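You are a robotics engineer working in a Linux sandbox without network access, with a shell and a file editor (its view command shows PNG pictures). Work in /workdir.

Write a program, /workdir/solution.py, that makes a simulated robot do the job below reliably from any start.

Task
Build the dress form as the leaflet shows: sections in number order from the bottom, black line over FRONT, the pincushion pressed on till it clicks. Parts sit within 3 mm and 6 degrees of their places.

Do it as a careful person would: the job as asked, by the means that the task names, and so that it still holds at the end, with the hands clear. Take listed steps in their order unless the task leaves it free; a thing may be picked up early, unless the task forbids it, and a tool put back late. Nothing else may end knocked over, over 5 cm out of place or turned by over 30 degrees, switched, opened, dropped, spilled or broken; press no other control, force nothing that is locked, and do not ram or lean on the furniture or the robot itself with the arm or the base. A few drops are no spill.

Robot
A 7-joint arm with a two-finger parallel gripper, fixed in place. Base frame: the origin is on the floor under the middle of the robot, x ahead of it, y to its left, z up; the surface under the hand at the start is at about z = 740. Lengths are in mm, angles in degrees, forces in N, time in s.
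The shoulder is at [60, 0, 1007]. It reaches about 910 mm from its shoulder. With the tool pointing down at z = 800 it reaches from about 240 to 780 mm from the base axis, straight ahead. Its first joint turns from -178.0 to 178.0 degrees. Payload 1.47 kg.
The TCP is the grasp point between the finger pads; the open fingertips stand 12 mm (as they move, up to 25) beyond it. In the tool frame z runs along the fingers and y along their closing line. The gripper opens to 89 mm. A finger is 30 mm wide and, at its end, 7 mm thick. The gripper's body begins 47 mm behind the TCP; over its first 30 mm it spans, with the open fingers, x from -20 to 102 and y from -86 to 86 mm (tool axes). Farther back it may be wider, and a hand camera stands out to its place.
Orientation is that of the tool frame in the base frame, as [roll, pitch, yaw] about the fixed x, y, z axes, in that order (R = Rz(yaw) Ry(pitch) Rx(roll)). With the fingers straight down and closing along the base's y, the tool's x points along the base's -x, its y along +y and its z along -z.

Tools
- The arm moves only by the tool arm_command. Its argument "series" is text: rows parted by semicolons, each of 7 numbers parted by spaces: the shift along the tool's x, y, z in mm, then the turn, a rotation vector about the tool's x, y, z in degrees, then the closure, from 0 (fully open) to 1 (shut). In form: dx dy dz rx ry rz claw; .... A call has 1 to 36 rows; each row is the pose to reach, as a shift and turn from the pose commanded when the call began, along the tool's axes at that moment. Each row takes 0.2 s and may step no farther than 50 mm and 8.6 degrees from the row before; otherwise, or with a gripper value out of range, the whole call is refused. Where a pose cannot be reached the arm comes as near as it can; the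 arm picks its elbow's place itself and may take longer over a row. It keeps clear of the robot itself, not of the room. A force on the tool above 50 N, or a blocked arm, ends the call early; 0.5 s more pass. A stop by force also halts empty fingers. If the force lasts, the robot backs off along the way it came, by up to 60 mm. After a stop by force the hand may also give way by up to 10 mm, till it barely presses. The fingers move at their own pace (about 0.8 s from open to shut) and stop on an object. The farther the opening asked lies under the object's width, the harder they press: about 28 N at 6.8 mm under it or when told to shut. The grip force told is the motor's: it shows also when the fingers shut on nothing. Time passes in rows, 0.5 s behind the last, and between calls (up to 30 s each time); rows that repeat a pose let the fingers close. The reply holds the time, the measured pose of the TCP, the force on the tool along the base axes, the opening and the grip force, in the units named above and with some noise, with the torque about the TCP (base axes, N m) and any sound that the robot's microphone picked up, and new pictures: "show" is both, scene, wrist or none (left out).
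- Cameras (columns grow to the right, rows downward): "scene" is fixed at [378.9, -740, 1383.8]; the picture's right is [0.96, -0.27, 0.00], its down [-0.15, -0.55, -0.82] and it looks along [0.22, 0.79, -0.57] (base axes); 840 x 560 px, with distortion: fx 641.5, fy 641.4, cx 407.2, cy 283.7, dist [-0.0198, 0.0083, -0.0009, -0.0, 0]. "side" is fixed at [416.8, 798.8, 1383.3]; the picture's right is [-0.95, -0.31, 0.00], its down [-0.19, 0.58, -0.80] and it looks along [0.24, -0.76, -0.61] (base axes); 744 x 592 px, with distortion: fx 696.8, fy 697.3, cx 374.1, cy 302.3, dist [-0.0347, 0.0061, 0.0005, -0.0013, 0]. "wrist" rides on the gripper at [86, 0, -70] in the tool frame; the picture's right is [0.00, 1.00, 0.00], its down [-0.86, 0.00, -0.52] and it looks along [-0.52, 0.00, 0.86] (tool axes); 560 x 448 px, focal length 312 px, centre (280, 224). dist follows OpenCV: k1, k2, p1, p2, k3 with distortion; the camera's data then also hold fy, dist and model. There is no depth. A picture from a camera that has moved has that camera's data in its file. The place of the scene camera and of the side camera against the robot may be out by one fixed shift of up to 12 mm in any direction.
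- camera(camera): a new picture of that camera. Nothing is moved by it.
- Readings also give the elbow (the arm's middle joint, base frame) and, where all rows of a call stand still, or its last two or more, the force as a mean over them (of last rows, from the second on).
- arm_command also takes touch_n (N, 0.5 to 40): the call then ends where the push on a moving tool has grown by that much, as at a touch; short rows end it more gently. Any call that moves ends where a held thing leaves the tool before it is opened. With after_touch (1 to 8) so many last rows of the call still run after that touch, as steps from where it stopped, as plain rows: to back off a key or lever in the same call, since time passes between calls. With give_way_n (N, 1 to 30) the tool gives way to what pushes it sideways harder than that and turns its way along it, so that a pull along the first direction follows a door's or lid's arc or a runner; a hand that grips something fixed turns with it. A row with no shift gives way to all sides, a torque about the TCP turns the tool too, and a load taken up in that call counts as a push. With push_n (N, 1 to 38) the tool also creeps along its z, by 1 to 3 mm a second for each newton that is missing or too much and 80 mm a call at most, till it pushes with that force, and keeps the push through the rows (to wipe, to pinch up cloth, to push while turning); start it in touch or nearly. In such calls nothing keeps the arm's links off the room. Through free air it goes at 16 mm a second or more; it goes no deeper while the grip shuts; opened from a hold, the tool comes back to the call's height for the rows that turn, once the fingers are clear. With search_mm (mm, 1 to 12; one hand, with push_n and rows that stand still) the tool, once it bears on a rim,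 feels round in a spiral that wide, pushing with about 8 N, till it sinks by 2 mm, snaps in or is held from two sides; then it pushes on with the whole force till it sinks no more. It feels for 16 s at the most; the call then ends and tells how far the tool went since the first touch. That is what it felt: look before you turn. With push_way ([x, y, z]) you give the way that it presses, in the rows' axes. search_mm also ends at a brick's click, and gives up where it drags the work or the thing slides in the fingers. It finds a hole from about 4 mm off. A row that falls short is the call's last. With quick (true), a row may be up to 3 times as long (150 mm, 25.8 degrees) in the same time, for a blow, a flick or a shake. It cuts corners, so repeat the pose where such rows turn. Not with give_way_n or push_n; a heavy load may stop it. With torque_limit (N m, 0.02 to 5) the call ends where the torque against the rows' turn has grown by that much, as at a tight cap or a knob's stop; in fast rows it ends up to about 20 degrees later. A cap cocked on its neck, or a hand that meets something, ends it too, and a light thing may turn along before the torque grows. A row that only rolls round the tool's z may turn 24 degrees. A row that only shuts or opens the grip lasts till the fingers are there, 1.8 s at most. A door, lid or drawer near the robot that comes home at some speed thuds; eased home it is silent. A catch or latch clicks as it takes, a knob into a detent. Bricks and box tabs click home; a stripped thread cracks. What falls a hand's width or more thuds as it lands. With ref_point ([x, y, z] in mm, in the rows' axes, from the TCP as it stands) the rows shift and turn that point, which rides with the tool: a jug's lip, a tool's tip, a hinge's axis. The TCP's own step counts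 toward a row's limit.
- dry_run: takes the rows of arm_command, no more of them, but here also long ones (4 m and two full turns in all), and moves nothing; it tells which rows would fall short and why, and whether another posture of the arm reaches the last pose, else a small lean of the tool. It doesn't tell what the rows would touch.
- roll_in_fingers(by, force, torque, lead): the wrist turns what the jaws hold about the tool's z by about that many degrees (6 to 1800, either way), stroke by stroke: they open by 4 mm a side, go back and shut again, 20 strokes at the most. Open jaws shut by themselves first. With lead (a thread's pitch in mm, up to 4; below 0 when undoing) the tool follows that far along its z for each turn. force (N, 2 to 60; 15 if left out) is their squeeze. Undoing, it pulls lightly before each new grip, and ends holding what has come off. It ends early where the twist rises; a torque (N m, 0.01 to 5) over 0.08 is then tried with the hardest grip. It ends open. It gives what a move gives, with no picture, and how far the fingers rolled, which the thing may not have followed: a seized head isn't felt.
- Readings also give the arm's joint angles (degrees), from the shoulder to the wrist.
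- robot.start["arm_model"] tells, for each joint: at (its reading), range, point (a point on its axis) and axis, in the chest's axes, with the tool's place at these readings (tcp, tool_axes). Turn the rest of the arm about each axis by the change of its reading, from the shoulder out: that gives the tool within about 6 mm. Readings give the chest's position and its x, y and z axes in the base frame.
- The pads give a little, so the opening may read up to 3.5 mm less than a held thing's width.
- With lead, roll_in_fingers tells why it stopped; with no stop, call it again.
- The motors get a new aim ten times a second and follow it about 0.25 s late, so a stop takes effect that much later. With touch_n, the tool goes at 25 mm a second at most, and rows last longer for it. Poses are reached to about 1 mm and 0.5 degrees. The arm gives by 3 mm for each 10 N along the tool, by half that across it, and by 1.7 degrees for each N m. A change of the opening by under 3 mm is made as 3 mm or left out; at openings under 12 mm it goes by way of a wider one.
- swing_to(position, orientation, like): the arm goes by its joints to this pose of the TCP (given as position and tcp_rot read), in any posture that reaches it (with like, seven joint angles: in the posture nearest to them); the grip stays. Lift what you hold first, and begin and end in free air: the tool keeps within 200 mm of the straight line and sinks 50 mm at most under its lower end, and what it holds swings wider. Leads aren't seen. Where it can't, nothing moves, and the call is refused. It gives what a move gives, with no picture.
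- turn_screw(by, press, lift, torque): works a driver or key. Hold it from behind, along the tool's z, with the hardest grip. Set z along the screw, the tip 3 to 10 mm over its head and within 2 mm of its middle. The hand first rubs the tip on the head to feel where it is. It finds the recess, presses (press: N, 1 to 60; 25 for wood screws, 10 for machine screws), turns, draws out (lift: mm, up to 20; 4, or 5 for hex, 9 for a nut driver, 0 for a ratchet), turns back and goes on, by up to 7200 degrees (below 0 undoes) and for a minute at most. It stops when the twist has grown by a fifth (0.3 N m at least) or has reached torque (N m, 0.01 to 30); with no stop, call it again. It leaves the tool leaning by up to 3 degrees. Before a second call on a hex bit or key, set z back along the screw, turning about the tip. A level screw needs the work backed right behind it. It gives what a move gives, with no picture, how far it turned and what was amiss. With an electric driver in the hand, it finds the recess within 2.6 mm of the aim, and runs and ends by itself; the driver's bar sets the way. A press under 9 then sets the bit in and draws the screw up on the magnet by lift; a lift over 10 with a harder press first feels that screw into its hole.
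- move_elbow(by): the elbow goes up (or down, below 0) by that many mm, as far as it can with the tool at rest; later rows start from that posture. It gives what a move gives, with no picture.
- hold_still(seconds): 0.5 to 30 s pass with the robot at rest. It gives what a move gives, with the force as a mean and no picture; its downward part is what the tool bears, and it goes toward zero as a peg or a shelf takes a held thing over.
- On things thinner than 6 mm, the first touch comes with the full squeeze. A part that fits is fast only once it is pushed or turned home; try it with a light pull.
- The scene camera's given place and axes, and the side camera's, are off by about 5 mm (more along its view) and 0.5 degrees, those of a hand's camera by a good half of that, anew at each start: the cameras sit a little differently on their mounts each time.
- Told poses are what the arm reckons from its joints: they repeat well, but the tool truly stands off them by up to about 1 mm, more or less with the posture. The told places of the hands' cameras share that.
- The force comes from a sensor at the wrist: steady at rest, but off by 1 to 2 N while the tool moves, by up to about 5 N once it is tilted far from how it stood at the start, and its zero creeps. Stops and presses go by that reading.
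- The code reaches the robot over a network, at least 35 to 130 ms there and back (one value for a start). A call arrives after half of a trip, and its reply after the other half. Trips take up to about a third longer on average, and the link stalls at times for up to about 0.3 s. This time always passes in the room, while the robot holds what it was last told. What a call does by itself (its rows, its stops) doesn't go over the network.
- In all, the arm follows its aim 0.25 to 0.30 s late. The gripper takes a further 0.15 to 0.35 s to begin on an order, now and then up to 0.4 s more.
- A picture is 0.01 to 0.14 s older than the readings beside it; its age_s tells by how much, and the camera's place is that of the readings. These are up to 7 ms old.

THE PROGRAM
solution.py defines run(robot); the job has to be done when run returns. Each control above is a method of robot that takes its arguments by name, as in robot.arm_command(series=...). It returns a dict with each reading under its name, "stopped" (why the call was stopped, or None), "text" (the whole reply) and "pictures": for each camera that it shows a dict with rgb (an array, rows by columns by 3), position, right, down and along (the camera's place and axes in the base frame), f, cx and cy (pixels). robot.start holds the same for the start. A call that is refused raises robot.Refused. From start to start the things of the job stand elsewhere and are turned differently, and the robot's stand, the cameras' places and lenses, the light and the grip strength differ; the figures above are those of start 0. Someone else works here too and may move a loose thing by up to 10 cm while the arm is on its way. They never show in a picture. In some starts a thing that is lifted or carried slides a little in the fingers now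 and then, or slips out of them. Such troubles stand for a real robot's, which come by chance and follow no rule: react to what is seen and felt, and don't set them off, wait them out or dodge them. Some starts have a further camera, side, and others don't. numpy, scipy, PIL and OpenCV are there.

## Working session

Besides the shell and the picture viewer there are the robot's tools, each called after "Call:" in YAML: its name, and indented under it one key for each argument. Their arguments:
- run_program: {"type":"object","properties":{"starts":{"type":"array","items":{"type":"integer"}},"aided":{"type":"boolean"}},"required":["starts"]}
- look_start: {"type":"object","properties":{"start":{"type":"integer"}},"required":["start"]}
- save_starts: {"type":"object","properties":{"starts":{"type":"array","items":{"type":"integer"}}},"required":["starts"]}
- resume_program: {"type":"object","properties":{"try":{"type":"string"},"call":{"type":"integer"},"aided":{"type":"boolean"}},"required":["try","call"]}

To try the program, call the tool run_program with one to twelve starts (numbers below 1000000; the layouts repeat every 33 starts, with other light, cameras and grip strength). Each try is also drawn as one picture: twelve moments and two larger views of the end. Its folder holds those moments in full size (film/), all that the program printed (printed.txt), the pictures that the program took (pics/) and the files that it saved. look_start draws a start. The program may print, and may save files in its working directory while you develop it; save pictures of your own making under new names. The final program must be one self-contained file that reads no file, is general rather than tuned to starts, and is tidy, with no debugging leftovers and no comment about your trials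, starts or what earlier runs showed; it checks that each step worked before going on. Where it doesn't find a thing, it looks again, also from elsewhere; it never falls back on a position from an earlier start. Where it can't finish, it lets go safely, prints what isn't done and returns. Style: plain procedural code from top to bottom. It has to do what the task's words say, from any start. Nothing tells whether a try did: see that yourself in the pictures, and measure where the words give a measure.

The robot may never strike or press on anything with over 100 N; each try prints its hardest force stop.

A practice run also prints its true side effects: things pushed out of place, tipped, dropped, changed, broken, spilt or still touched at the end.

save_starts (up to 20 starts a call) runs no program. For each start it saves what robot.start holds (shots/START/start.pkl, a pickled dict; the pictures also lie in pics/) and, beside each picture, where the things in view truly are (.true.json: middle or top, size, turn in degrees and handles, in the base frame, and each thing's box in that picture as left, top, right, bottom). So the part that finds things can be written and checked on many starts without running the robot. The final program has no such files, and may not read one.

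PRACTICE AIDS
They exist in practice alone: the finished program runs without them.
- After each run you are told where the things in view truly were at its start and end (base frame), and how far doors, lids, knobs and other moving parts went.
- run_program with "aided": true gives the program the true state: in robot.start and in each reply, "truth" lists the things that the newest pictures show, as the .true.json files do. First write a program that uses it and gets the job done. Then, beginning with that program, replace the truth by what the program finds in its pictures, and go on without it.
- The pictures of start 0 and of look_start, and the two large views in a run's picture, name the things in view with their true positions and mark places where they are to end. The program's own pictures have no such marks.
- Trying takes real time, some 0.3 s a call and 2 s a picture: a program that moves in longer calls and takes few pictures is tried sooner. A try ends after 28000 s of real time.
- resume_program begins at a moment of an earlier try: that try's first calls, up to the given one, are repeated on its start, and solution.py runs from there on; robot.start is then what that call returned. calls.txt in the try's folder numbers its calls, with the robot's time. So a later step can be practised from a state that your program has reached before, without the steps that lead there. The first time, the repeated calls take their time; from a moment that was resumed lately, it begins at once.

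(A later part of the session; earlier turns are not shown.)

```bash
cd /workdir; cat src/a_shapes.py src/b_edges.py
```

```text
"""Builds the dress form: post into the foot, plate, sections 1 to 10, neck, ring, pincushion.

Every part is found by fitting its outline to the hand camera's pictures. Poses are 4 x 4 matrices in
the base frame, in mm and degrees. A part's origin is at its bottom, on the form's axis; its front is -y.
"""
import cv2
import numpy as np
from scipy.sparse.csgraph import dijkstra
from scipy.spatial import ConvexHull
from scipy.spatial.transform import Rotation

UP = np.array([0.0, 0.0, 1.0])
SECTIONS = ('seat', 'hip', 'haunch', 'belly', 'waist', 'midriff', 'rib', 'bust', 'chest', 'shoulder')
ORDER = ('foot', 'post', 'plate') + SECTIONS + ('neck', 'ring', 'pincushion')

# Half length, depth to the front and depth to the back: at the seams between the sections, and half way up each.
SEAMS = ((39, 24, 26), (42, 25, 29), (43, 26, 31), (39, 25, 27), (33, 23, 22),
         (30, 22, 20), (32, 25, 21), (36, 33, 23), (38, 30, 25), (43, 23, 23))
MIDDLES = ((40.5, 24.5, 27.5), (42.4, 25.5, 30.1), (41.8, 25.5, 27.9), (35.7, 23.8, 24.1), (30.9, 22.3, 20.6),
           (30.5, 23.2, 20.3), (34.0, 29.7, 22.0), (36.8, 32.0, 24.2), (40.8, 26.2, 24.2))
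# Each section's tenon against the wood beside it: logarithms of red over green, green over blue, and brightness.
TENON_COLOURS = np.array([(0.94, -0.16, -0.63), (0.36, 0.37, -0.23), (0.0, 0.73, -0.08), (-0.64, 0.26, -0.47),
                          (-1.09, -0.37, -0.1), (-0.52, -0.78, -0.36), (0.31, -0.95, -0.44), (0.22, -0.43, 0.18),
                          (-0.14, -0.29, 0.38), (-0.1, -0.25, -0.52)])

# How far a fit may move a pose, by shift and by turn.
ON_TABLE = (20, 20, 0.05, 0.05, 0.05, 20)
ROUGHLY_ON_TABLE = (10, 10, 3, 0.3, 0.3, 15)
LOOSE = (8, 8, 3, 8, 8, 12)
IN_HAND = (4, 0.7, 3, 2, 8, 4)
ON_FORM = (1, 1, 0.05, 0.05, 0.05, 2)


# ---------------------------------------------------------------- geometry

def unit(v):
    return v / np.maximum(np.linalg.norm(v, axis=-1, keepdims=True), 1e-9)


def wrap(angle, period=360):
    return (angle + period / 2) % period - period / 2


def heading(angle):
    return np.array([np.cos(np.radians(angle)), np.sin(np.radians(angle)), 0.0])


def bearing(v):
    return np.degrees(np.arctan2(v[..., 1], v[..., 0]))


def frame(position=(0, 0, 0), turn=(0, 0, 0)):
    T = np.eye(4)
    T[:3, :3] = Rotation.from_rotvec(np.array(turn, float), degrees=True).as_matrix()
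    T[:3, 3] = position
    return T


def inverse(T):
    return np.linalg.inv(T)


def carry(T, points):
    return np.asarray(points, float) @ T[:3, :3].T + T[:3, 3]


def turn_of(T):
    return Rotation.from_matrix(T[:3, :3]).as_rotvec(degrees=True)


def tilt_of(T):
    return np.degrees(np.arccos(np.clip(T[2, 2], -1, 1)))


def turned(T, turn, about):
    return frame(about, turn) @ frame(-np.asarray(about, float)) @ T


def levelled(T, z):
    return frame([T[0, 3], T[1, 3], z], bearing(T[:3, 0]) * UP)


# ---------------------------------------------------------------- shapes

def oval(z, half, front=None, back=None, power=2.0, count=64):
    angle = (np.arange(count) + 0.5) * 2 * np.pi / count
    c, s = np.cos(angle), np.sin(angle)
    front = half if front is None else front
    back = front if back is None else back
    r = (np.abs(c) ** power + np.abs(s) ** power) ** (-1 / power)
    return np.c_[half * r * c, np.where(s < 0, front, back) * r * s, np.full(count, z)]


def oblong(z, a, b, x=0.0, y=0.0):
    return np.array([[x + a, y + b, z], [x - a, y + b, z], [x - a, y - b, z], [x + a, y - b, z]], float)


def solid_edges(rings):
    """Edges of a stack of rings: both ends and the normals of the two faces that meet there."""
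    here = np.array(rings)
    ahead = np.roll(here, -1, 1)
    side = unit(np.cross(ahead[1:] - here[:-1], here[1:] - ahead[:-1]))
    lid = np.tile(UP, (1, here.shape[1], 1))
    faces = np.concatenate([-lid, side, lid])
    around = np.stack([here, ahead, faces[:-1], faces[1:]], 2)
    upward = np.stack([here[:-1], here[1:], np.roll(side, 1, 1), side], 2)
    return np.concatenate([around, upward]).reshape(-1, 4, 3)


def marking(points, normal, closed=True):
    normal = np.broadcast_to(normal, points.shape)
    edges = np.stack([points, np.roll(points, -1, 0), normal, normal], 1)
    return edges if closed else edges[:-1]


def black_line(rings, half_width):
    spine = np.array([[0, ring[:, 1].min(), ring[0, 2]] for ring in rings])
    normal = unit(np.cross([1, 0, 0], np.diff(spine, axis=0)))
    side = np.outer(np.broadcast_to(half_width, len(spine)), [1, 0, 0])
    return [marking(spine + way * side, np.r_[normal, normal[-1:]], False) for way in (-1, 1)]


def make_model(solids, marks=(), pitch=1.6, **facts):
    """Points along all edges of some convex solids and of the marks on them, with the solids' bounding planes."""
    groups = [solid_edges(rings) for rings in solids] + list(marks)
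    edges = np.concatenate(groups)
    owner = np.concatenate([np.full(len(group), i) for i, group in enumerate(groups)])
    counts = np.maximum(1, np.round(np.linalg.norm(edges[:, 1] - edges[:, 0], axis=1) / pitch)).astype(int)
    share = np.concatenate([(np.arange(count) + 0.5) / count for count in counts])
    edges, owner = np.repeat(edges, counts, 0), np.repeat(owner, counts)
    clouds = [np.concatenate([ring[::max(1, len(ring) // 24)] for ring in rings]) for rings in solids]
    corners = np.concatenate(clouds)
    middle = (corners.min(0) + corners.max(0)) / 2
    return dict(points=edges[:, 0] + share[:, None] * (edges[:, 1] - edges[:, 0]),
                tangents=unit(edges[:, 1] - edges[:, 0]), normals=edges[:, 2:], owner=owner,
                sharp=((edges[:, 2] * edges[:, 3]).sum(1) < 0.85) | (owner >= len(solids)),
                hulls=[np.unique(np.round(ConvexHull(cloud).equations, 4), axis=0) for cloud in clouds],
                clouds=clouds, corners=corners, middle=middle, radius=np.linalg.norm(corners - middle, axis=1).max(),
                wall=np.array(solids[0]), extents=np.array([(cloud @ DIRECTIONS.T).max(0) for cloud in clouds]),
                **facts)


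def make_models():
    """Facts: colour, the turn after which it looks the same, its height over the part below, how far it slides on."""
    def tenon(z):
        return [oblong(z, 10, 5.5), oblong(z + 4.5, 10, 5.5), oblong(z + 6, 8.5, 4)]

    def slab(*levels):
        return [oval(*level, power=2.3) for level in levels]

    mortise = marking(oblong(0, 10.3, 5.8), -UP)
    models = {}
    models['foot'] = make_model(
        [[oval(0, 58.8, 46.4), oval(2, 61.5, 49.1), oval(6.7, 61.5, 49.1), oval(11.3, 51.4, 41), oval(12, 40, 32)],
         [oblong(12, 17, 17), oblong(30, 17, 17)]],
        [marking(oblong(30, 10.2, 10.2), UP), marking(oblong(12.4, 18.3, 6.8, y=-27.6), UP)],
        colour='black', period=360, rise=0, lead=0)
    models['post'] = make_model(
        [[oblong(0, 8.4, 8.4), oblong(1.4, 9.8, 9.8), oblong(66.6, 9.8, 9.8), oblong(68, 8.4, 8.4)]],
        colour='brown', period=90, rise=12, lead=18)
    models['plate'] = make_model(
        [slab((0, 33.9, 19.9), (20, 38.9, 24.9)), tenon(20)], [marking(oblong(0, 10.3, 10.3), -UP)],
        colour='brown', period=180, rise=54, lead=14)
    for i, name in enumerate(SECTIONS[:-1]):
        rings = slab((0, *SEAMS[i]), (8.5, *MIDDLES[i]), (17, *SEAMS[i + 1]))
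        models[name] = make_model([rings, tenon(17)], black_line(rings, 0.06 * MIDDLES[i][0]) + [mortise],
                                  colour='wood', period=360, rise=17 if i else 20, lead=6)
    rings = slab((0, *SEAMS[-1]), (8.2, 42.1, 21.1, 22), (11, 38.2, 19.7, 20.8), (17, 17, 14, 15))
    models['shoulder'] = make_model(
        [rings, tenon(17)], black_line(rings, [2.6, 2.5, 2.3, 1]) + [marking(rings[-1], UP), mortise],
        colour='wood', period=360, rise=17, lead=6)
    rings = slab((0, 17, 14, 15), (20, 14, 14, 14))
    pin = [oval(20, 3.9, count=24), oval(37, 3.9, count=24), oval(38, 2.9, count=24)]
    models['neck'] = make_model([rings, pin], black_line(rings, 1) + [mortise],
                                colour='wood', period=360, rise=17, lead=6)
    models['ring'] = make_model(
        [[oval(0, 15.1), oval(1.1, 16.2), oval(7.9, 16.2), oval(9, 15.1)]],
        [marking(oval(9, 4.2, count=24), UP), marking(oval(0, 4.2, count=24), -UP)],
        colour='brown', period=0, rise=20, lead=18)
    dome = ((11.8, 16.2), (14.2, 16.9), (17.8, 16.9), (21.2, 15.4), (24, 12.6), (26.1, 8.3), (27, 3.5))
    models['pincushion'] = make_model(
        [[oval(0, 15.6), oval(11.8, 15.6)], [oval(*level) for level in dome]],
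        [marking(oval(0, 4.2, count=24), -UP)], colour='red', period=0, rise=9, lead=9)
    sheet = [carry(frame(turn=[0, -60, 0]), oblong(z, 148.5, 210, x=148.5)) for z in (-1, 0)]
    models['leaflet'] = make_model([sheet], pitch=6)
    models['leaflet']['extents'][0] = (np.r_[sheet[1], oblong(0, 100, 210, x=100)] @ DIRECTIONS.T).max(0)
    return models


DIRECTIONS = np.array([heading(k * 360 / count) * np.cos(np.radians(rise)) + UP * np.sin(np.radians(rise))
                       for rise, count in ((-90, 1), (-60, 8), (-30, 12), (0, 24), (30, 12), (60, 8), (90, 1))
                       for k in range(count)])
MODELS = make_models()


def finger_reach(opening):
    """How far the fingertips stand beyond the TCP."""
    return np.interp(opening, [0, 18, 36, 53, 71, 89], [25.2, 25.6, 24.9, 22.8, 19.0, 12.7])


def finger_model(opening):
    tip, inner = finger_reach(opening), opening / 2
    solids = []
    for side in (-1, 1):
        solids += [[oblong(z, 15.5, 3.7, y=side * (inner + 3.8)) for z in (tip - 44, tip + 0.5)],
                   [oblong(z, 12, 5, y=side * (inner + 11)) for z in (tip - 45, tip - 17)],
                   [oblong(-58, 21, 30, y=side * (inner / 2 + 36)), oblong(tip - 40, 21, 9, y=side * (inner + 14))]]
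    return make_model(solids, pitch=100)


# ---------------------------------------------------------------- fitting outlines to pictures

def make_view(world, picture, tool, opening):
    told = np.eye(4)
    told[:3, :3] = Rotation.from_matrix(np.array([picture[k] for k in ('right', 'down', 'along')]).T).as_matrix()
    told[:3, 3] = picture['position']
    rgb = cv2.GaussianBlur(picture['rgb'].astype(np.float32), (0, 0), 0.7)
    tone = rgb @ np.array([[0.3, 0.55, 0.15], [1.0, -0.2, -0.8], [-0.4, 0.9, -0.5]], np.float32).T
    return dict(told=told, camera=told @ world['mount'], focal=picture['f'], rgb=rgb, tone=tone,
                centre=np.array([picture['cx'], picture['cy']]) - 0.5, tool=tool, fingers=finger_model(opening))


def project(view, points):
    local = (np.asarray(points) - view['camera'][:3, 3]) @ view['camera'][:3, :3]
    return view['centre'] + view['focal'] * local[..., :2] / np.maximum(local[..., 2:], 1.0)


def on_plane(view, pixels, z):
    camera = view['camera']
    rays = (pixels - view['centre']) / view['focal'] @ camera[:3, :2].T + camera[:3, 2]
    return camera[:3, 3] + rays * (z - camera[2, 3]) / np.minimum(rays[..., 2:], -1e-3)


def in_picture(view, pixels, border=4):
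    return np.all((pixels > border) & (pixels < np.array(view['rgb'].shape[1::-1]) - 1 - border), -1)


def sample(image, pixels):
    flat = pixels.reshape(-1, 2).astype(np.float32)
    padded = np.concatenate([flat, np.zeros((512 - len(flat) % 512, 2), np.float32)]).reshape(-1, 512, 2)
    values = cv2.remap(image, padded, None, cv2.INTER_CUBIC, borderMode=cv2.BORDER_REPLICATE)
    return values.reshape((-1,) + image.shape[2:])[:len(flat)].reshape(pixels.shape[:-1] + image.shape[2:])


def behind(points, eye, planes):
    """Whether a convex solid lies between the points and the eye."""
    distance = np.linalg.norm(eye - points, axis=1)
    rate = unit(eye - points) @ planes[:, :3].T
    crossing = -(points @ planes[:, :3].T + planes[:, 3]) / np.where(np.abs(rate) < 1e-9, 1e-9, rate)
    enter = np.where(rate < 0, crossing, 0).max(1).clip(0)
    leave = np.minimum(np.where(rate >= 0, crossing, 1e9).min(1), distance)
    return leave - enter > 0.6


def unhidden(view, points, others):
    """Which points show in the picture, past the fingers and the other things (pairs of model and pose)."""
    eye = view['camera'][:3, 3]
    seen = in_picture(view, project(view, points))
    for model, T in [(view['fingers'], view['tool'])] + others:
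        to_thing = carry(T, model['middle']) - eye
        along = unit(points - eye) @ to_thing
        near = np.flatnonzero(seen & (to_thing @ to_thing - along ** 2 < model['radius'] ** 2))
        if len(near):
            local = carry(inverse(T), np.vstack([points[near], eye]))
            seen[near] = ~np.any([behind(local[:-1], local[-1], planes) for planes in model['hulls']], 0)
    return seen


def outline(view, model, T, others):
    """The edge points that show, their normals in the picture, and the share of the outline that they make up."""
    eye = carry(inverse(T), view['camera'][:3, 3])
    facing = np.einsum('ik,ijk->ij', unit(eye - model['points']), model['normals'])
    kept = np.flatnonzero((facing.prod(1) < 0) | (model['sharp'] & (facing.min(1) > 0.12)))
    for i, planes in enumerate(model['hulls']):
        kept = kept[~behind(model['points'][kept], eye, planes) | (model['owner'][kept] == i)]
    points = carry(T, model['points'][kept])
    along = project(view, points + model['tangents'][kept] @ T[:3, :3].T) - project(view, points)
    seen = unhidden(view, points, others)
    long = np.linalg.norm(along, axis=1) * np.linalg.norm(eye - model['middle']) > 0.25 * view['focal']
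    return points[seen & long], unit(along[seen & long])[:, ::-1] * [1, -1], seen.sum() / max(1, len(seen))


def find_edges(view, pixels, normals, reach):
    """For each pixel, the offset of the likeliest edge along its normal and how distinct that edge is."""
    steps = np.arange(-reach - 1, reach + 1.01, 0.5)
    at = pixels[:, None] + normals[:, None] * steps[:, None]
    across = normals[:, None, ::-1] * [1, -1]
    profile = sum(sample(view['tone'], at + k * across) for k in (-1, 0, 1)) / 3
    slope = np.linalg.norm(profile[:, 2:] - profile[:, :-2], axis=2) * np.sqrt(80 / (profile[:, 1:-1, 0] + 25))
    before, peak, after = slope[:, :-2], slope[:, 1:-1], slope[:, 2:]
    offset = steps[2:-2] + 0.25 * (before - after) / np.minimum(before - 2 * peak + after, -1e-6)
    is_peak = (peak >= before) & (peak >= after) & (peak > 2.5)
    best = np.arange(len(pixels)), (is_peak * peak / (peak + 10) * np.exp(-(offset / reach) ** 2)).argmax(1)
    return offset[best] * is_peak[best], (peak[best] / (peak[best] + 8)) ** 2 * is_peak[best]


def edge_errors(view, model, T, others, reach):
    """Edge points, pixels of edge shift for each mm that they move, their errors in pixels and their weights."""
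    points, normals, _ = outline(view, model, T, others)
    error, weight = find_edges(view, project(view, points), normals, reach)
    axes = view['camera'][:3, :3]
    local = (points - view['camera'][:3, 3]) @ axes
    rate = np.c_[normals, -(normals * local[:, :2]).sum(1) / local[:, 2]] * view['focal'] / local[:, 2:]
    return points, rate @ axes.T, error, weight / (1 + (error / (0.35 * reach)) ** 2)


def motion_rates(points, rate, about, axes):
    return np.c_[rate @ axes, np.radians(np.cross(points - about, rate)) @ axes]


def fit(views, pieces, T, others, leeway, reaches=(6, 4, 3, 2, 2), axes=np.eye(3)):
    """Moves a rigid group (pairs of model and pose within it) onto its edges; leeway is by shift and by turn."""
    stiffness = 1 / np.square(leeway)
    pivot = carry(pieces[-1][1], pieces[-1][0]['middle'])
    moved = np.zeros(6)
    for reach in reaches:
        matrix, pull = np.diag(stiffness), -stiffness * moved
        placed = [(model, T @ offset) for model, offset in pieces]
        about = carry(T, pivot)
        for view in views:
            for i, (model, pose) in enumerate(placed):
                points, rate, error, weight = edge_errors(view, model, pose, others + placed[i + 1:], reach)
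                rates = motion_rates(points, rate, about, axes)
                matrix += rates.T @ (rates * weight[:, None])
                pull += rates.T @ (weight * error)
        step = np.linalg.solve(matrix, pull)
        moved += step
        T = frame(axes @ step[:3]) @ turned(T, axes @ step[3:], about)
    return T


def support(view, model, T, others):
    """How well the picture's edges bear out a pose (0 to 1), and the share of the outline that shows."""
    points, normals, share = outline(view, model, T, others)
    if len(points) < 15:
        return 0.0, 0.0
    error, weight = find_edges(view, project(view, points), normals, 2)
    return np.mean(np.minimum(1, 5 * weight) * np.exp(-(error / 0.9) ** 2)), share


def calibrate(world, views):
    """Fits how the camera sits on the hand and the table's height, together with the parts that lie on it."""
    names = [name for name in ORDER if name in world['poses'] and tilt_of(world['poses'][name]) < 3]
    for reach in (6, 5, 4, 3, 2, 2):
        matrix = np.diag([0.02] * 3 + [1.0] * 3 + [0.05] + [0.01] * 3 * len(names))
        pull = np.zeros(len(matrix))
        for view in views:
            for i, name in enumerate(names):
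                T = world['poses'][name]
                points, rate, error, weight = edge_errors(view, MODELS[name], T, things(world, name), reach)
                own = motion_rates(points, rate, T[:3, 3], np.eye(3))
                camera = motion_rates(points, rate, view['camera'][:3, 3], view['camera'][:3, :3])
                rates = np.c_[-camera, own[:, [2, 0, 1, 5]]]
                columns = list(range(7)) + [7 + 3 * i, 8 + 3 * i, 9 + 3 * i]
                matrix[np.ix_(columns, columns)] += rates.T @ (rates * weight[:, None])
                pull[columns] += rates.T @ (weight * error)
        step = np.linalg.solve(matrix, pull)
        world['mount'] = world['mount'] @ frame(step[:3], step[3:6])
        world['table'] += step[6]
        for name, (x, y, yaw) in zip(names, step[7:].reshape(-1, 3)):
            world['poses'][name] = levelled(frame([x, y, 0]) @ world['poses'][name] @ frame(turn=yaw * UP), world['table'])
        for view in views:
            view['camera'] = view['told'] @ world['mount']


def things(world, *left_out):
    return [(MODELS[name], T) for name, T in world['poses'].items() if name not in left_out]


def alone(name):
    return [(MODELS[name], np.eye(4))]
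```

```bash
cd /workdir; cat src/c_find.py
```

```text
# ---------------------------------------------------------------- finding the parts

def over_table(points):
    return (points[..., 0] > 195) & (points[..., 0] < 960) & (points[..., 1] > -580) & (points[..., 1] < 520)


def colours(world, view):
    """Each pixel's colour against the table's: logarithms of red over green, green over blue, and brightness."""
    if 'colours' not in view:
        mix = np.array([[1, -1, 0], [0, 1, -1], [1 / 3, 1 / 3, 1 / 3]], np.float32)
        logs = np.log(cv2.GaussianBlur(view['rgb'], (0, 0), 0.8) + 4) @ mix.T
        pixels = np.mgrid[8:logs.shape[1]:16, 8:logs.shape[0]:16].reshape(2, -1).T
        points = on_plane(view, pixels, world['table'])
        bare = over_table(points) & unhidden(view, points, things(world))
        values = sample(logs, pixels[bare] if bare.sum() > 20 else pixels)
        warmth = values[:, 0] + values[:, 1]
        view['colours'] = logs - np.median(values[warmth <= np.percentile(warmth, 70)], 0)
    return view['colours']


def colour_mask(world, view, colour):
    """The pixels of one of the parts' colours, with enclosed spots such as digits and tenons filled in."""
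    if colour not in view:
        red, yellow, light = np.moveaxis(colours(world, view), 2, 0)
        warmth, balance = red + yellow, yellow - red
        mask = {'wood': (warmth > 0.24) & (balance > 0.03),
                'brown': (red > 0.11) & (red < 0.9) & (balance < -0.07),
                'red': (red > 0.8) | ((warmth > 0.8) & (light < 0.2)),
                'black': (red > 0.035) & (warmth < 0.36) & (balance > -0.1) & (light < -0.9 + 3.5 * warmth)}[colour]
        mask = cv2.morphologyEx(mask.astype(np.uint8), cv2.MORPH_CLOSE, np.ones((3, 3), np.uint8))
        borders, family = cv2.findContours(mask, cv2.RETR_CCOMP, cv2.CHAIN_APPROX_SIMPLE)
        for i, border in enumerate(borders):
            parent = family[0, i, 3]
            if parent >= 0 and cv2.contourArea(border) < 0.4 * cv2.contourArea(borders[parent]):
                cv2.fillPoly(mask, [border], 1)
        view[colour] = mask > 0
    return view[colour]


def paint(canvas, view, placed, corner=0, scale=1.0):
    for model, T in placed:
        for cloud in model['clouds']:
            pixels = np.clip((project(view, carry(T, cloud)) - corner) * scale, -3000, 3000)
            cv2.fillConvexPoly(canvas, cv2.convexHull(np.round(pixels * 8).astype(np.int32)), 1, shift=3)
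    return canvas


def covered(view, placed, grow=0):
    mask = paint(np.zeros(view['rgb'].shape[:2], np.uint8), view, placed)
    return cv2.dilate(mask, np.ones((2 * grow + 1, 2 * grow + 1), np.uint8)) > 0


def tenon_match(world, view, name, T, unseen=0.85):
    """How well the tenon's colour suits a section's number (0 to 1), or a given value where it does not show."""
    if name not in SECTIONS:
        return 1.0
    points = carry(T, np.r_[oblong(23, 6.5, 2), oval(17, 14, 10.5, count=16)])
    if unit(view['camera'][:3, 3] - points[0]) @ T[:3, 2] < 0.35 or not unhidden(view, points, things(world, name)).all():
        return unseen
    values = sample(colours(world, view), project(view, points))
    colour = np.median(values[:4], 0) - np.median(values[4:], 0)
    strength = np.clip(TENON_COLOURS @ colour / np.square(TENON_COLOURS).sum(1), 0.6, 1.4)
    distance = np.linalg.norm((colour - strength[:, None] * TENON_COLOURS) * [1, 1, 0.6], axis=1)
    return np.exp(-((distance[SECTIONS.index(name)] - distance.min()) / 0.3) ** 2)


def distance_to(view, model, T):
    return np.linalg.norm(view['camera'][:3, 3] - carry(T, model['middle']))


def lifted(view, name, T, height):
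    """The pose that shows at the same place in a picture, but lies higher."""
    sight = view['camera'][:3, 3] - carry(T, MODELS[name]['middle'])
    return frame(sight * height / sight[2]) @ T


def judge(world, view, name, T):
    """How well a picture bears out a part's pose by edges and colours (0 to 1), and the share of it that shows."""
    model, others = MODELS[name], things(world, name)
    edges, share = support(view, model, T, others)
    if share < 0.3:
        return 0.0, 0.0
    hand = [(view['fingers'], view['tool'])]
    nearer = [other for other in others if distance_to(view, *other) < distance_to(view, model, T)]
    inside = covered(view, [(model, T)]) & ~covered(view, nearer + hand, 1)
    rim = covered(view, [(model, T)], 5) & ~covered(view, [(model, T)], 3) & ~covered(view, others + hand, 1)
    mask = colour_mask(world, view, model['colour'])
    fill, spill = ((mask & inside).sum() + 1) / (inside.sum() + 1), (mask & rim).sum() / (rim.sum() + 1)
    return edges * min(1.0, fill / 0.8) * (1 - 0.5 * spill), share


def verdict(world, views, name, T):
    scores, shares = np.array([judge(world, view, name, T) for view in views]).T
    return (scores * shares ** 2).sum() / max((shares ** 2).sum(), 1e-6)


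def resting_turns(name, any_way):
    """Turns that a part may lie in, upright or any way up."""
    period = MODELS[name]['period']
    tilts = [frame()]
    for tilt in range(30, 181, 30) if any_way else ():
        count = max(1, round(period / 40 * np.sin(np.radians(tilt))))
        tilts += [frame(turn=[0, tilt, 0]) @ frame(turn=k * period / count * UP) for k in range(count)]
    return [frame(turn=yaw * UP) @ tilt for i, tilt in enumerate(tilts) for yaw in range(0, 360 if i else period or 1, 15)]


def guesses(world, view, name, seed, evidence, any_way):
    """The poses near a seed pixel whose silhouettes cover the evidence best."""
    model = MODELS[name]
    distance = np.linalg.norm(on_plane(view, seed, world['table'] + model['middle'][2]) - view['camera'][:3, 3])
    scale = min(1.0, 24 * distance / (model['radius'] * view['focal']))
    half = int(1.5 * scale * model['radius'] * view['focal'] / distance) + 3
    slack = half // 3
    warp = np.c_[scale * np.eye(2), half + slack - scale * seed]
    window = cv2.warpAffine(evidence, warp, (2 * (half + slack),) * 2)
    found = []
    for turn in resting_turns(name, any_way):
        T = turn @ frame(-model['middle'])
        height = world['table'] - carry(T, model['corners'])[:, 2].min()
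        shape = paint(np.zeros((2 * half,) * 2, np.uint8), view, [(model, frame(on_plane(view, seed, height)) @ T)],
                      seed - half / scale, scale)
        pattern = 2 * shape.astype(np.float32) - cv2.dilate(shape, np.ones((3, 3), np.uint8))
        _, score, _, at = cv2.minMaxLoc(cv2.matchTemplate(window, pattern, cv2.TM_CCORR))
        place = on_plane(view, seed + (np.array(at) - slack) / scale, height)
        found.append((score / scale ** 2, name, frame(place) @ T))
    return sorted(found, key=lambda guess: -guess[0])[:30 if any_way else 1 if name in SECTIONS else 3]


def settled(world, name, T):
    """A pose with the top end up or toward the robot where both ends are alike, and level where it lies flat."""
    if name in ('post', 'ring') and T[:3, 2] @ (UP - 0.5 * heading(bearing(T[:3, 3]))) < 0:
        T = T @ turned(np.eye(4), [180, 0, 0], MODELS[name]['middle'])
    flat = tilt_of(T) < 220 / MODELS[name]['radius'] and abs(T[2, 3] - world['table']) < 4
    sunk = max(0, world['table'] - carry(T, MODELS[name]['corners'])[:, 2].min())
    return levelled(T, world['table']) if flat else frame(sunk * UP) @ T


def identify(world, view, names, seed, evidence, any_way):
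    """Gives a pose to the part that explains a patch best, if any does. Near another part, it may lie on that."""
    found = [guess for name in names for guess in guesses(world, view, name, seed, evidence, any_way)]
    found = [(name, T) for cover, name, T in found if cover > 0.8 * max(guess[0] for guess in found)]
    if not any_way:
        found += [(name, turned(T, 180 * UP, carry(T, MODELS[name]['middle'])))
                  for name, T in found if MODELS[name]['period'] == 360]
    elif covered(view, things(world, 'leaflet'), 15)[int(seed[1]), int(seed[0])]:
        found += [(name, lifted(view, name, T, height)) for name, T in found for height in (10, 20, 30)]
    best = (0.5, None, None)
    for name, T in found:
        if outline(view, MODELS[name], T, things(world))[2] > 0.75:
            T = fit([view], alone(name), T, things(world), LOOSE if any_way else ROUGHLY_ON_TABLE, (4, 3, 2, 2))
            score = judge(world, view, name, T)[0] * tenon_match(world, view, name, T)
            if score > best[0]:
                best = (score, name, T)
    if best[1]:
        world['poses'][best[1]] = settled(world, *best[1:]) if any_way else best[2]


def discover(world, view, any_way=False):
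    """Tries the parts whose places are not known on every unexplained patch of their colour."""
    hand = [(view['fingers'], view['tool'])]
    for colour in ('wood', 'red', 'black', 'brown'):
        tried = np.zeros(view['rgb'].shape[:2], np.uint8)
        for _ in range(16):
            names = [name for name in ORDER if name not in world['poses'] and MODELS[name]['colour'] == colour]
            if not names:
                break
            alike = [(model, T) for model, T in things(world) if not any_way or model.get('colour', colour) == colour]
            mask = colour_mask(world, view, colour) & ~covered(view, alike + hand, 2)
            depth = cv2.distanceTransform(np.pad(mask, 1).astype(np.uint8), cv2.DIST_L2, 3)[1:-1, 1:-1]
            depth = cv2.GaussianBlur(depth, (0, 0), 2) * (1 - tried)
            if depth.max() < (12 if colour == 'black' else 3.5):
                break
            seed = np.array(np.unravel_index(depth.argmax(), depth.shape)[::-1], float)
            cv2.circle(tried, tuple(seed.astype(int)), int(2 * depth.max()), 1, -1)
            if over_table(on_plane(view, seed, world['table'])):
                evidence = mask.astype(np.float32) - ~(mask | covered(view, things(world) + hand, 2))
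                identify(world, view, names, seed, evidence, any_way)


def find_leaflet(world, views):
    """Searches for the pale sheet's border, which has paper just inside it and none just outside."""
    lean = frame(turn=[0, -60, 0])
    border = [(0, y, 1, 0) for y in np.linspace(-200, 200, 14)]
    border += [(x, side * 210, 0, -side) for x in np.linspace(15, 150, 7) for side in (-1, 1)]
    border = np.array(border)
    probes = np.array([carry(lean, np.c_[border[:, :2] + way * border[:, 2:], np.zeros(len(border))]) for way in (7, -7)])
    places = np.mgrid[680:960:5, -280:281:7, 0:1].reshape(3, -1).T + world['table'] * UP
    best = (0, None)
    for yaw in (-6, -3, 0, 3, 6):
        score = np.zeros(len(places))
        for view in views:
            red, yellow, light = np.moveaxis(colours(world, view), 2, 0)
            paper = np.clip((red + yellow) / 0.15, 0, 1) * (red + yellow < 0.45) + np.clip(light / 0.3, -0.5, 1)
            pixels = project(view, places[:, None, None] + carry(frame(turn=yaw * UP), probes))
            seen = in_picture(view, pixels).all(1)
            pixels = pixels.astype(int) * seen[:, None, :, None]
            values = paper[pixels[..., 1], pixels[..., 0]]
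            score += (values[:, 0] - values[:, 1]).sum(1)
        if score.max() > best[0]:
            best = (score.max(), frame(places[score.argmax()], yaw * UP))
    if best[0] > 12:
        world['poses']['leaflet'] = fit(views, alone('leaflet'), best[1], [], (5, 5, 0.1, 0.1, 0.1, 2))
        world['wall'] = world['poses']['leaflet'][0, 3] + 175
```

```bash
cd /workdir; cat src/d_arm.py src/e_look.py
```

```text
# ---------------------------------------------------------------- the arm and the room it needs

JOINT_LOW = np.array([-170, -100, -170, 27, -165, -80, -167])
JOINT_HIGH = np.array([170, 110, 170, 157, 165, 165, 167])


def arm_chain(start):
    model, chest = start['arm_model'], np.eye(4)
    chest[:3, :3], chest[:3, 3] = np.array(start['chest axes']).T, start['chest position']
    tool = frame(model['tcp'], Rotation.from_matrix(np.array(model['tool_axes']).T).as_rotvec(degrees=True))
    return dict(at=np.array(model['at']), points=carry(chest, model['point']),
                axes=unit(np.array(model['axis']) @ chest[:3, :3].T), tool=chest @ tool)


def forward(arm, joints):
    """Tool poses, and a point and the axis of each joint, for rows of joint angles."""
    T = np.tile(np.eye(4), (len(joints), 1, 1))
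    points, axes = [], []
    for i, (point, axis) in enumerate(zip(arm['points'], arm['axes'])):
        points.append(T[:, :3, :3] @ point + T[:, :3, 3])
        axes.append(T[:, :3, :3] @ axis)
        link = np.tile(np.eye(4), (len(joints), 1, 1))
        link[:, :3, :3] = Rotation.from_rotvec(np.outer(joints[:, i] - arm['at'][i], axis), degrees=True).as_matrix()
        link[:, :3, 3] = point - link[:, :3, :3] @ point
        T = T @ link
    return T @ arm['tool'], np.stack(points, 1), np.stack(axes, 1)


def postures(arm, goals):
    """Joint angles with the elbow up for each tool pose, and which of them keep well within the joints' ranges."""
    goals = np.reshape(goals, (-1, 4, 4))
    joints = np.tile([0.0, 20, 0, 100, 0, 60, 0], (len(goals), 1))
    joints[:, 0] = bearing(goals[:, :3, 3] - 220 * goals[:, :3, 2] - arm['points'][0])
    joints[:, 6] = joints[:, 0] - bearing(goals[:, :3, 1]) - 90
    moving = [0, 1, 3, 4, 5, 6]
    for _ in range(16):
        tools, points, axes = forward(arm, joints)
        turn = Rotation.from_matrix(goals[:, :3, :3] @ tools[:, :3, :3].transpose(0, 2, 1)).as_rotvec()
        error = np.c_[goals[:, :3, 3] - tools[:, :3, 3], 200 * turn]
        rates = np.concatenate([np.cross(axes, tools[:, None, :3, 3] - points), 200 * axes], 2)[:, moving]
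        step = np.degrees(np.linalg.solve(rates @ rates.transpose(0, 2, 1) + 25 * np.eye(6), rates @ error[..., None]))[..., 0]
        joints[:, moving] += step * np.minimum(1, 20 / (np.abs(step).max(1, keepdims=True) + 1e-9))
    joints = wrap(joints)
    return joints, (np.linalg.norm(error, axis=1) < 0.5) & np.all((joints > JOINT_LOW) & (joints < JOINT_HIGH), 1)


def reachable(world, ways):
    """Of some short runs of tool poses, those that the arm can follow smoothly: their numbers and joint angles."""
    joints, fine = postures(world['arm'], ways)
    joints, fine = joints.reshape(len(ways), -1, 7), fine.reshape(len(ways), -1).all(1)
    return [(i, joints[i]) for i in np.flatnonzero(fine & (np.ptp(joints, axis=1).max(1) < 45))]


def hand_balls(opening, load=None):
    """Balls (x, y, z, radius in the tool frame) that enclose the hand, the camera and what the hand holds."""
    tip, inner = finger_reach(opening), opening / 2
    balls = []
    for side in (-1, 1):
        balls += [(x, side * (inner + 3.5), tip - z, 4) for x in (-12, -4, 4, 12) for z in (4, 14, 26, 38)]
        balls += [(x, side * (inner + 9), tip - z, 8) for x in (-6, 6) for z in (24, 36)]
        balls += [(x, side * (inner + 12 + k * (56 - inner) / 2), (tip - 48) * (1 - k / 2) - 36 * k, 16)
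                  for x in (-8, 8) for k in range(3)]
    balls += [(0, y, z, 28) for y in (-58, -30, 0, 30, 58) for z in (-73, -100)]
    balls += [(x, y, z, 26) for x in (50, 84) for y in (-30, 0, 30) for z in (-70, -92)]
    balls += [(0, 0, z, 58) for z in (-125, -160, -200, -240)]
    if load:
        name, offset = load
        balls += [(*corner, 1) for corner in carry(offset, MODELS[name]['corners'][::2 if name in SECTIONS else 1])]
    return np.array(balls, float)


def room(world, joints, balls, obstacles, floor, own=None):
    """For rows of joint angles, the least gap from the arm and the hand's balls to anything that they might touch:
    the obstacles, a floor, the wall, and whatever stands beside the work area, except close round an own part."""
    tools, points, axes = forward(world['arm'], joints)
    hand = np.einsum('nij,kj->nki', tools[:, :3, :3], balls[:, :3]) + tools[:, None, :3, 3]
    forearm = points[:, 5:6] - np.arange(0, 360, 40)[:, None] * axes[:, 4:5]
    centres = np.concatenate([hand, forearm, points[:, 3:4]], 1)
    radii = np.r_[balls[:, 3], 85, 80, [70] * 7, 90]
    gap = (centres[..., 2] - radii).min(1) - floor
    aside, height = np.abs(centres[..., 1] + 35) + radii - 500, centres[..., 2] - radii - world['table']
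    next_door = np.maximum(-aside, height - np.interp(aside, [0, 60, 120], [45, 60, 200]))
    if own is not None:
        next_door[np.linalg.norm(centres[..., :2] - own[:2, 3], axis=2) < 115] = np.inf
    gap = np.minimum(gap, np.minimum(next_door, world['wall'] - centres[..., 0] - radii).min(1))
    for refused in world['refused']:
        gap = np.minimum(gap, 8 * (np.abs(joints - refused).max(1) - 10))
    for model, T in obstacles:
        local = carry(inverse(T), centres)
        distance = np.linalg.norm(local - model['middle'], axis=2) - model['radius'] - radii
        near = distance < 40
        outside = ((local[near] @ DIRECTIONS.T)[:, None] - model['extents']).max(2).min(1)
        distance[near] = outside - np.broadcast_to(radii, near.shape)[near]
        gap = np.minimum(gap, distance.min(1))
    return gap


def pointing(position, yaw, lean=0, toward=0):
    """A tool pose with the fingers down, the camera on the side of yaw, and the fingers leaning toward a bearing."""
    return frame(position, lean * heading(toward - 90)) @ frame(turn=yaw * UP) @ frame(turn=[180, 0, 0])


def travel_height(world):
    """The level that all of the hand and its load stay above on their way: over every loose part."""
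    return world['table'] + (72 if world['built'] < 2 else 42)


def route(world, goal):
    """Postures that lead to a tool pose, straight in the joints from each to the next, with a load kept low."""
    ends, nodes = (world['tool'], goal), []
    for end in ends:
        outward = bearing(end[:3, 3] - world['arm']['points'][0])
        shifts = [0 * UP, -300 * heading(outward)] + [170 * heading(outward + 45 * k) for k in range(8)]
        for z in {T[2, 3] for T in ends} | {world['table'] + height for height in (140, 240, 340, 430)}:
            nodes += [frame(shift + (z - end[2, 3]) * UP) @ end for shift in shifts]
    joints, fine = postures(world['arm'], [goal] + nodes)
    if not fine[0]:
        raise RuntimeError('a pose is out of reach')
    joints = np.r_[[world['joints']], joints[fine]]
    balls, floor = hand_balls(world['opening'], world['load']), travel_height(world)
    obstacles = things(world, *world['load'][:1])
    gaps = room(world, joints, balls, obstacles, floor)
    usable = (gaps > 25) | (np.arange(len(gaps)) < 2)
    joints, gaps = joints[usable], gaps[usable]
    places = forward(world['arm'], joints)[0][:, :3, 3]
    heights = (places[:, 2] + places[:, None, 2]) / 2 - floor
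    cost = 60 + np.abs(joints - joints[:, None]).max(2)
    cost += np.linalg.norm(places - places[:, None], axis=2) * (1 + heights.clip(0) / (60 if world['load'] else 600))
    passed = set()
    for _ in range(400):
        came_from = dijkstra(cost, indices=0, return_predecessors=True)[1]
        path = [1]
        while came_from[path[0]] >= 0:
            path.insert(0, came_from[path[0]])
        if path[0] != 0:
            break
        for a, b in zip(path, path[1:]):
            if (a, b) not in passed:
                between = np.linspace(joints[a], joints[b], 4 + int(np.abs(joints[a] - joints[b]).max() / 1.5))
                if room(world, between, balls, obstacles, floor).min() < min(18, gaps[a] - 2, gaps[b] - 2):
                    cost[a, b] = cost[b, a] = 0
                    break
                passed.add((a, b))
        else:
            return joints[path]
    raise RuntimeError('there is no clear way for the arm')


# ---------------------------------------------------------------- moving

def take_reading(world, reply):
    """Notes where the arm is, and notices when a held part is gone."""
    world['reply'], world['opening'] = reply, reply['gripper_width']
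    world['joints'] = np.array(reply['joint angles'], float)
    world['tool'] = frame(reply['position'], Rotation.from_euler('xyz', reply['tcp_rot'], degrees=True).as_rotvec(degrees=True))
    world['clicked'] |= any(sound in reply.get('text', '').partition('heard:')[2] for sound in ('snap', 'click'))
    if world['load']:
        name, offset = world['load']
        world['poses'][name] = world['tool'] @ offset
        if world['opening'] < world['aim'] + 2:
            world['load'], world['doubt'] = (), True
            forget(world, name)
            raise RuntimeError(f'the {name} slipped out of the fingers')


def command(world, shifts, **options):
    """Runs rows of shift and turn in the tool's axes, with the fingers at their aim."""
    claw = np.clip(1 - world['aim'] / 88.8, 0, 1)
    series = '; '.join(' '.join(f'{value:.3f}' for value in (*row, claw)) for row in shifts)
    take_reading(world, world['robot'].arm_command(series=series, **options))
    return world['reply'].get('stopped')


def set_fingers(world, opening):
    world['aim'] = min(opening, 88.8)
    command(world, np.zeros((3, 6)))


def slide(world, goal, step=12.0, **options):
    """Moves the tool straight to a pose; tells whether it got there without a stop."""
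    while True:
        way = inverse(world['tool']) @ goal
        whole = np.r_[way[:3, 3], turn_of(way)]
        rows = int(max(np.linalg.norm(whole[:3]) / step, np.linalg.norm(whole[3:]) / 4)) + 1
        if command(world, np.outer(np.arange(1, min(rows, 36) + 1) / rows, whole), **options):
            return False
        left = np.linalg.norm(world['tool'][:3, 3] - goal[:3, 3])
        if rows <= 36 or left > np.linalg.norm(whole[:3]) - 10 * step:
            return left < 4


def settle(world, goal, tolerance=0.3):
    """Moves to a pose and takes up the joints' slack until the readings agree with it."""
    for _ in range(6):
        if not slide(world, goal):
            raise RuntimeError('the arm fell short of a pose')
        way = inverse(world['tool']) @ goal
        if np.linalg.norm(way[:3, 3]) < tolerance and np.linalg.norm(turn_of(way)) < tolerance:
            break


def travel(world, goal):
    path = route(world, goal)
    for start, end in zip(path, path[1:]):
        for joints in np.linspace(start, end, 2 + int((np.abs(end - start) / [35, 35, 35, 35, 35, 35, 120]).max()))[1:]:
            T = forward(world['arm'], joints[None])[0][0]
            angles = Rotation.from_matrix(T[:3, :3]).as_euler('xyz', degrees=True)
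            try:
                reply = world['robot'].swing_to(position=T[:3, 3].tolist(), orientation=angles.tolist(), like=joints.tolist())
            except world['robot'].Refused:
                world['refused'].append(joints)
                raise RuntimeError('the arm refused a swing') from None
            take_reading(world, reply)
            if world['reply']['stopped'] or np.linalg.norm(world['tool'][:3, 3] - T[:3, 3]) > 10:
                raise RuntimeError('the arm was stopped on its way')


def rise(world, height=0):
    """Lifts the hand straight up, by at least that much, until it is over the loose parts."""
    balls = hand_balls(world['opening'], world['load'])
    lowest = (carry(world['tool'], balls[:, :3])[:, 2] - balls[:, 3]).min()
    lift = max(height, travel_height(world) + 8 - lowest)
    if lift > 2:
        slide(world, frame(lift * UP) @ world['tool'])


def look(world):
    command(world, np.zeros((1, 6)), show='wrist')
    return make_view(world, world['reply']['pictures']['wrist'], world['tool'], world['opening'])


# ---------------------------------------------------------------- looking

def forget(world, name):
    world['last_seen'][name] = world['poses'].pop(name)


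def loose_parts(world):
    return [name for name in ORDER[world['built']:] if name in world['poses'] and name not in world['load'][:1]]


def missing_parts(world):
    return [name for name in ORDER if name not in world['poses']]


def lies_flat(world, name):
    return tilt_of(world['poses'][name]) < 0.1 and abs(world['poses'][name][2, 3] - world['table']) < 1


def feasible(world, goals, gap=22):
    """Which tool poses the arm can travel to."""
    joints, fine = postures(world['arm'], goals)
    balls = hand_balls(world['opening'], world['load'])
    return fine & (room(world, joints, balls, things(world, *world['load'][:1]), travel_height(world)) > gap)


def look_at(world, point, sides, slants=(50, 38, 25), distances=(220, 290)):
    """A picture of a point from the first of these bearings and slants that gives a clear sight, or None."""
    eye, goals = world['eye'], []
    for side in sides:
        for slant in slants:
            for distance in distances:
                T = pointing([0, 0, 0], side, slant - 23, side + 180)
                goals.append(frame(point - carry(T, eye + distance * np.array([-0.39, 0, 0.92]))) @ T)
    blocking = [(model, T) for model, T in things(world, *world['load'][:1])
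                if np.linalg.norm(carry(T, model['middle']) - point) > model['radius'] + 10]
    for goal in np.array(goals)[feasible(world, goals)]:
        if not any(behind(carry(inverse(T), [point]), carry(inverse(T) @ goal, eye),
                          np.c_[DIRECTIONS, -model['extents'].max(0) - 8])[0] for model, T in blocking):
            travel(world, goal)
            return look(world)
    return None


def review(world, view):
    """Forgets loose parts that are plainly no longer where they were, and looks for the missing ones."""
    for name in loose_parts(world):
        T = world['poses'][name]
        sight = view['camera'][:3, 3] - T[:3, 3]
        if unit(sight)[2] > 0.5 and np.linalg.norm(sight) < 480:
            score, share = judge(world, view, name, T)
            if share > 0.7 and score < 0.4:
                T = fit([view], alone(name), T, things(world, name), ON_TABLE)
                better = judge(world, view, name, T)[0]
                if better > 0.5:
                    world['poses'][name] = T
                elif max(score, better) < 0.22:
                    print(f'The {name} is not where it was.')
                    forget(world, name)
    discover(world, view, len(missing_parts(world)) < 5 and world['calibrated'])


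def survey_poses(world):
    rows = ((430, 245, 12, (32, 0, -32)), (550, 260, 25, (-36, -12, 12, 36)), (620, 280, 35, (27, 9, -9, -27)))
    return [pointing(world['arm']['points'][0] * [1, 1, 0] + reach * heading(way) + (world['table'] + height) * UP,
                     way, lean, way) for reach, height, lean, ways in rows for way in ways]


def face_the_label(world, views):
    """Turns the foot's pose so that its front is the side with the pale label."""
    T, brightness = world['poses']['foot'], []
    for side in (-1, 1):
        points = carry(T, np.r_[oblong(12.4, 16, 5, y=side * 27.6), oblong(12.4, 6, 5, y=side * 27.6)])
        block = [(MODELS['foot'], T @ frame(-UP))]
        values = [sample(colours(world, view), project(view, points[unhidden(view, points, block)])) for view in views]
        brightness.append(np.median(np.concatenate(values).sum(1)))
    if brightness[1] > brightness[0]:
        world['poses']['foot'] = T @ frame(turn=180 * UP)


def find_foot(world):
    """Measures the foot from all round and finds its front; gives the pictures."""
    if 'foot' not in world['poses']:
        search(world, ['foot'])
    if 'foot' not in world['poses']:
        raise RuntimeError('the foot is not to be found')
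    views, place = [], carry(world['poses']['foot'], MODELS['foot']['middle'])
    for side, slant in ((-130, 23), (-45, 42), (0, 0), (45, 42), (130, 23)):
        view = look_at(world, place, [bearing(place) + side], [slant], (230, 280))
        views += [view] if view else []
    others = things(world, 'foot')
    T = levelled(fit(views, alone('foot'), world['poses']['foot'], others, ON_TABLE, (8, 6, 4, 3, 2, 2)), world['table'])
    scores = [judge(world, view, 'foot', fit([view], alone('foot'), T, others, ROUGHLY_ON_TABLE))[0] for view in views]
    if len(views) < 2 or min(scores) < 0.25:
        forget(world, 'foot')
        raise RuntimeError('the foot has been moved')
    world['poses']['foot'] = T
    face_the_label(world, views)
    world['built'] = 1
    return views


def survey(world):
    """Looks over the whole table, finds the leaflet and the parts, and calibrates the camera on them."""
    views = []
    for goal in survey_poses(world):
        travel(world, goal)
        views.append(look(world))
    find_leaflet(world, views[-4:])
    if 'leaflet' not in world['poses']:
        find_leaflet(world, views)
    for view in views:
        discover(world, view)
    calibrate(world, views)
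    views += find_foot(world)
    calibrate(world, views)
    world['calibrated'] = True
    for name in loose_parts(world):
        T = world['poses'][name]
        if verdict(world, views, name, T) < 0.35 or max(tenon_match(world, view, name, T, 0) for view in views) < 0.5:
            forget(world, name)


def search(world, names):
    """Looks for missing parts: round the place where one was last seen, then all over the table, from two sides."""
    near = [world['last_seen'][name][:2, 3] for name in names if name in world['last_seen']]
    places = near + [np.array([x, y]) for x in (330, 540, 750) for y in (-400, -200, 0, 200, 380)]
    places = [np.append(place, world['table']) for place in places]
    places.sort(key=lambda place: min(np.linalg.norm(place[:2] - other) for other in near or [0]))
    for sides in ((0, 60, -60, 120, -120), (90, -90, 140, -140, 40)):
        for place in places:
            if all(name in world['poses'] for name in names):
                return
            view = look_at(world, place, bearing(place) + np.array(sides), (10, -8, 25), (330, 400))
            if view:
                review(world, view)


def line_darkness(world, views, name, T):
    """Round a part's wall: how much darker each column is than its neighbours, and how well it was seen."""
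    wall = MODELS[name]['wall']
    wall = np.stack([(np.roll(wall, 1, 1) + wall) / 2, wall], 2).reshape(len(wall), -1, 3)
    normals = unit(np.cross(np.roll(wall, -1, 1)[1:] - np.roll(wall, 1, 1)[1:], wall[1:] - wall[:-1])) @ T[:3, :3].T
    points = carry(T, np.concatenate([wall[:-1] * (1 - share) + wall[1:] * share for share in (0.35, 0.5, 0.65)]))
    darkness, seen = 0, 0
    for view in views:
        sight = view['camera'][:3, 3] - points
        weight = ((unit(sight) * np.tile(normals, (3, 1, 1))).sum(2) - 0.2).clip(0)
        weight *= (view['focal'] / np.linalg.norm(sight, axis=2)) ** 2 / len(points)
        weight *= unhidden(view, points.reshape(-1, 3), things(world, name)).reshape(weight.shape)
        weight = np.min([np.roll(weight, k, 1) for k in (-4, 0, 4)], 0)
        light = np.log(sample(view['tone'], project(view, points))[..., 0].clip(0) + 6)
        darkness += (weight * (np.minimum(np.roll(light, 4, 1), np.roll(light, -4, 1)) - light)).sum(0)
        seen += weight.sum(0)
    return darkness / (seen + 0.05), seen


def find_front(world, views, name):
    """Turns a part's pose to where its black line is; tells whether the pictures leave no doubt about that."""
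    T = world['poses'][name]
    darkness, seen = line_darkness(world, views, name, T)
    if name == 'neck':
        sure, turn = darkness.max() > 0.3, darkness.argmax() * 360 / len(seen) + 90
    else:
        back, front = [(darkness[k - 2:k + 3].max() - 0.3).clip(None, 0.3) * seen[k] for k in (32, 96)]
        sure, turn = abs(front - back) > 0.08, 180 * (back > front)
    if sure:
        T = T @ turned(np.eye(4), turn * UP, MODELS[name]['middle'])
        world['poses'][name] = fit(views, alone(name), T, things(world, name), ON_TABLE, (3, 2, 2))
    return sure


def refit(world, views, name):
    """Measures a loose part anew; raises if the newest picture does not show it there."""
    review(world, views[-1])
    if name not in world['poses']:
        raise RuntimeError(f'the {name} has been moved')
    T = world['poses'][name]
    if len(views) > 1 and not lies_flat(world, name):
        found = [fit(views, alone(name), lifted(views[-1], name, T, height), things(world, name), LOOSE)
                 for height in (0, 5, -5, 10, -10, 16, -16)]
        score, best = max(((min(judge(world, view, name, T)[0] for view in views), T) for T in found), key=lambda pair: pair[0])
        T = best if score > 0.35 else T
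    views = [view for view in views[:-1] if judge(world, view, name, T)[0] > 0.3] + views[-1:]
    T = settled(world, name, fit(views, alone(name), T, things(world, name), LOOSE))
    if tilt_of(T) < 0.1:
        T = levelled(fit(views, alone(name), T, things(world, name), ON_TABLE), T[2, 3])
    world['poses'][name] = T
    return views


def inspect(world, name):
    """Looks at a part from its sides; gives the pictures and whether its front and its number are certain."""
    front, views, match = bearing(-world['poses'][name][:3, 1]), [], 1
    for side in (0, 180, 90, -90):
        place = carry(world['poses'][name], MODELS[name]['middle'])
        view = look_at(world, place, front + side + np.array([0, 25, -25]))
        if view:
            views = refit(world, views + [view], name)
            match = max(tenon_match(world, view, name, world['poses'][name], 0) for view in views)
            if not lies_flat(world, name):
                if len(views) > 1:
                    return views, False
            elif (MODELS[name]['period'] < 360 or find_front(world, views, name)) and match > 0.4:
                return views, True
    if len(views) > 2 and match < 0.1:
        forget(world, name)
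        raise RuntimeError(f'the section that was taken for the {name} is another')
    return views, False
```

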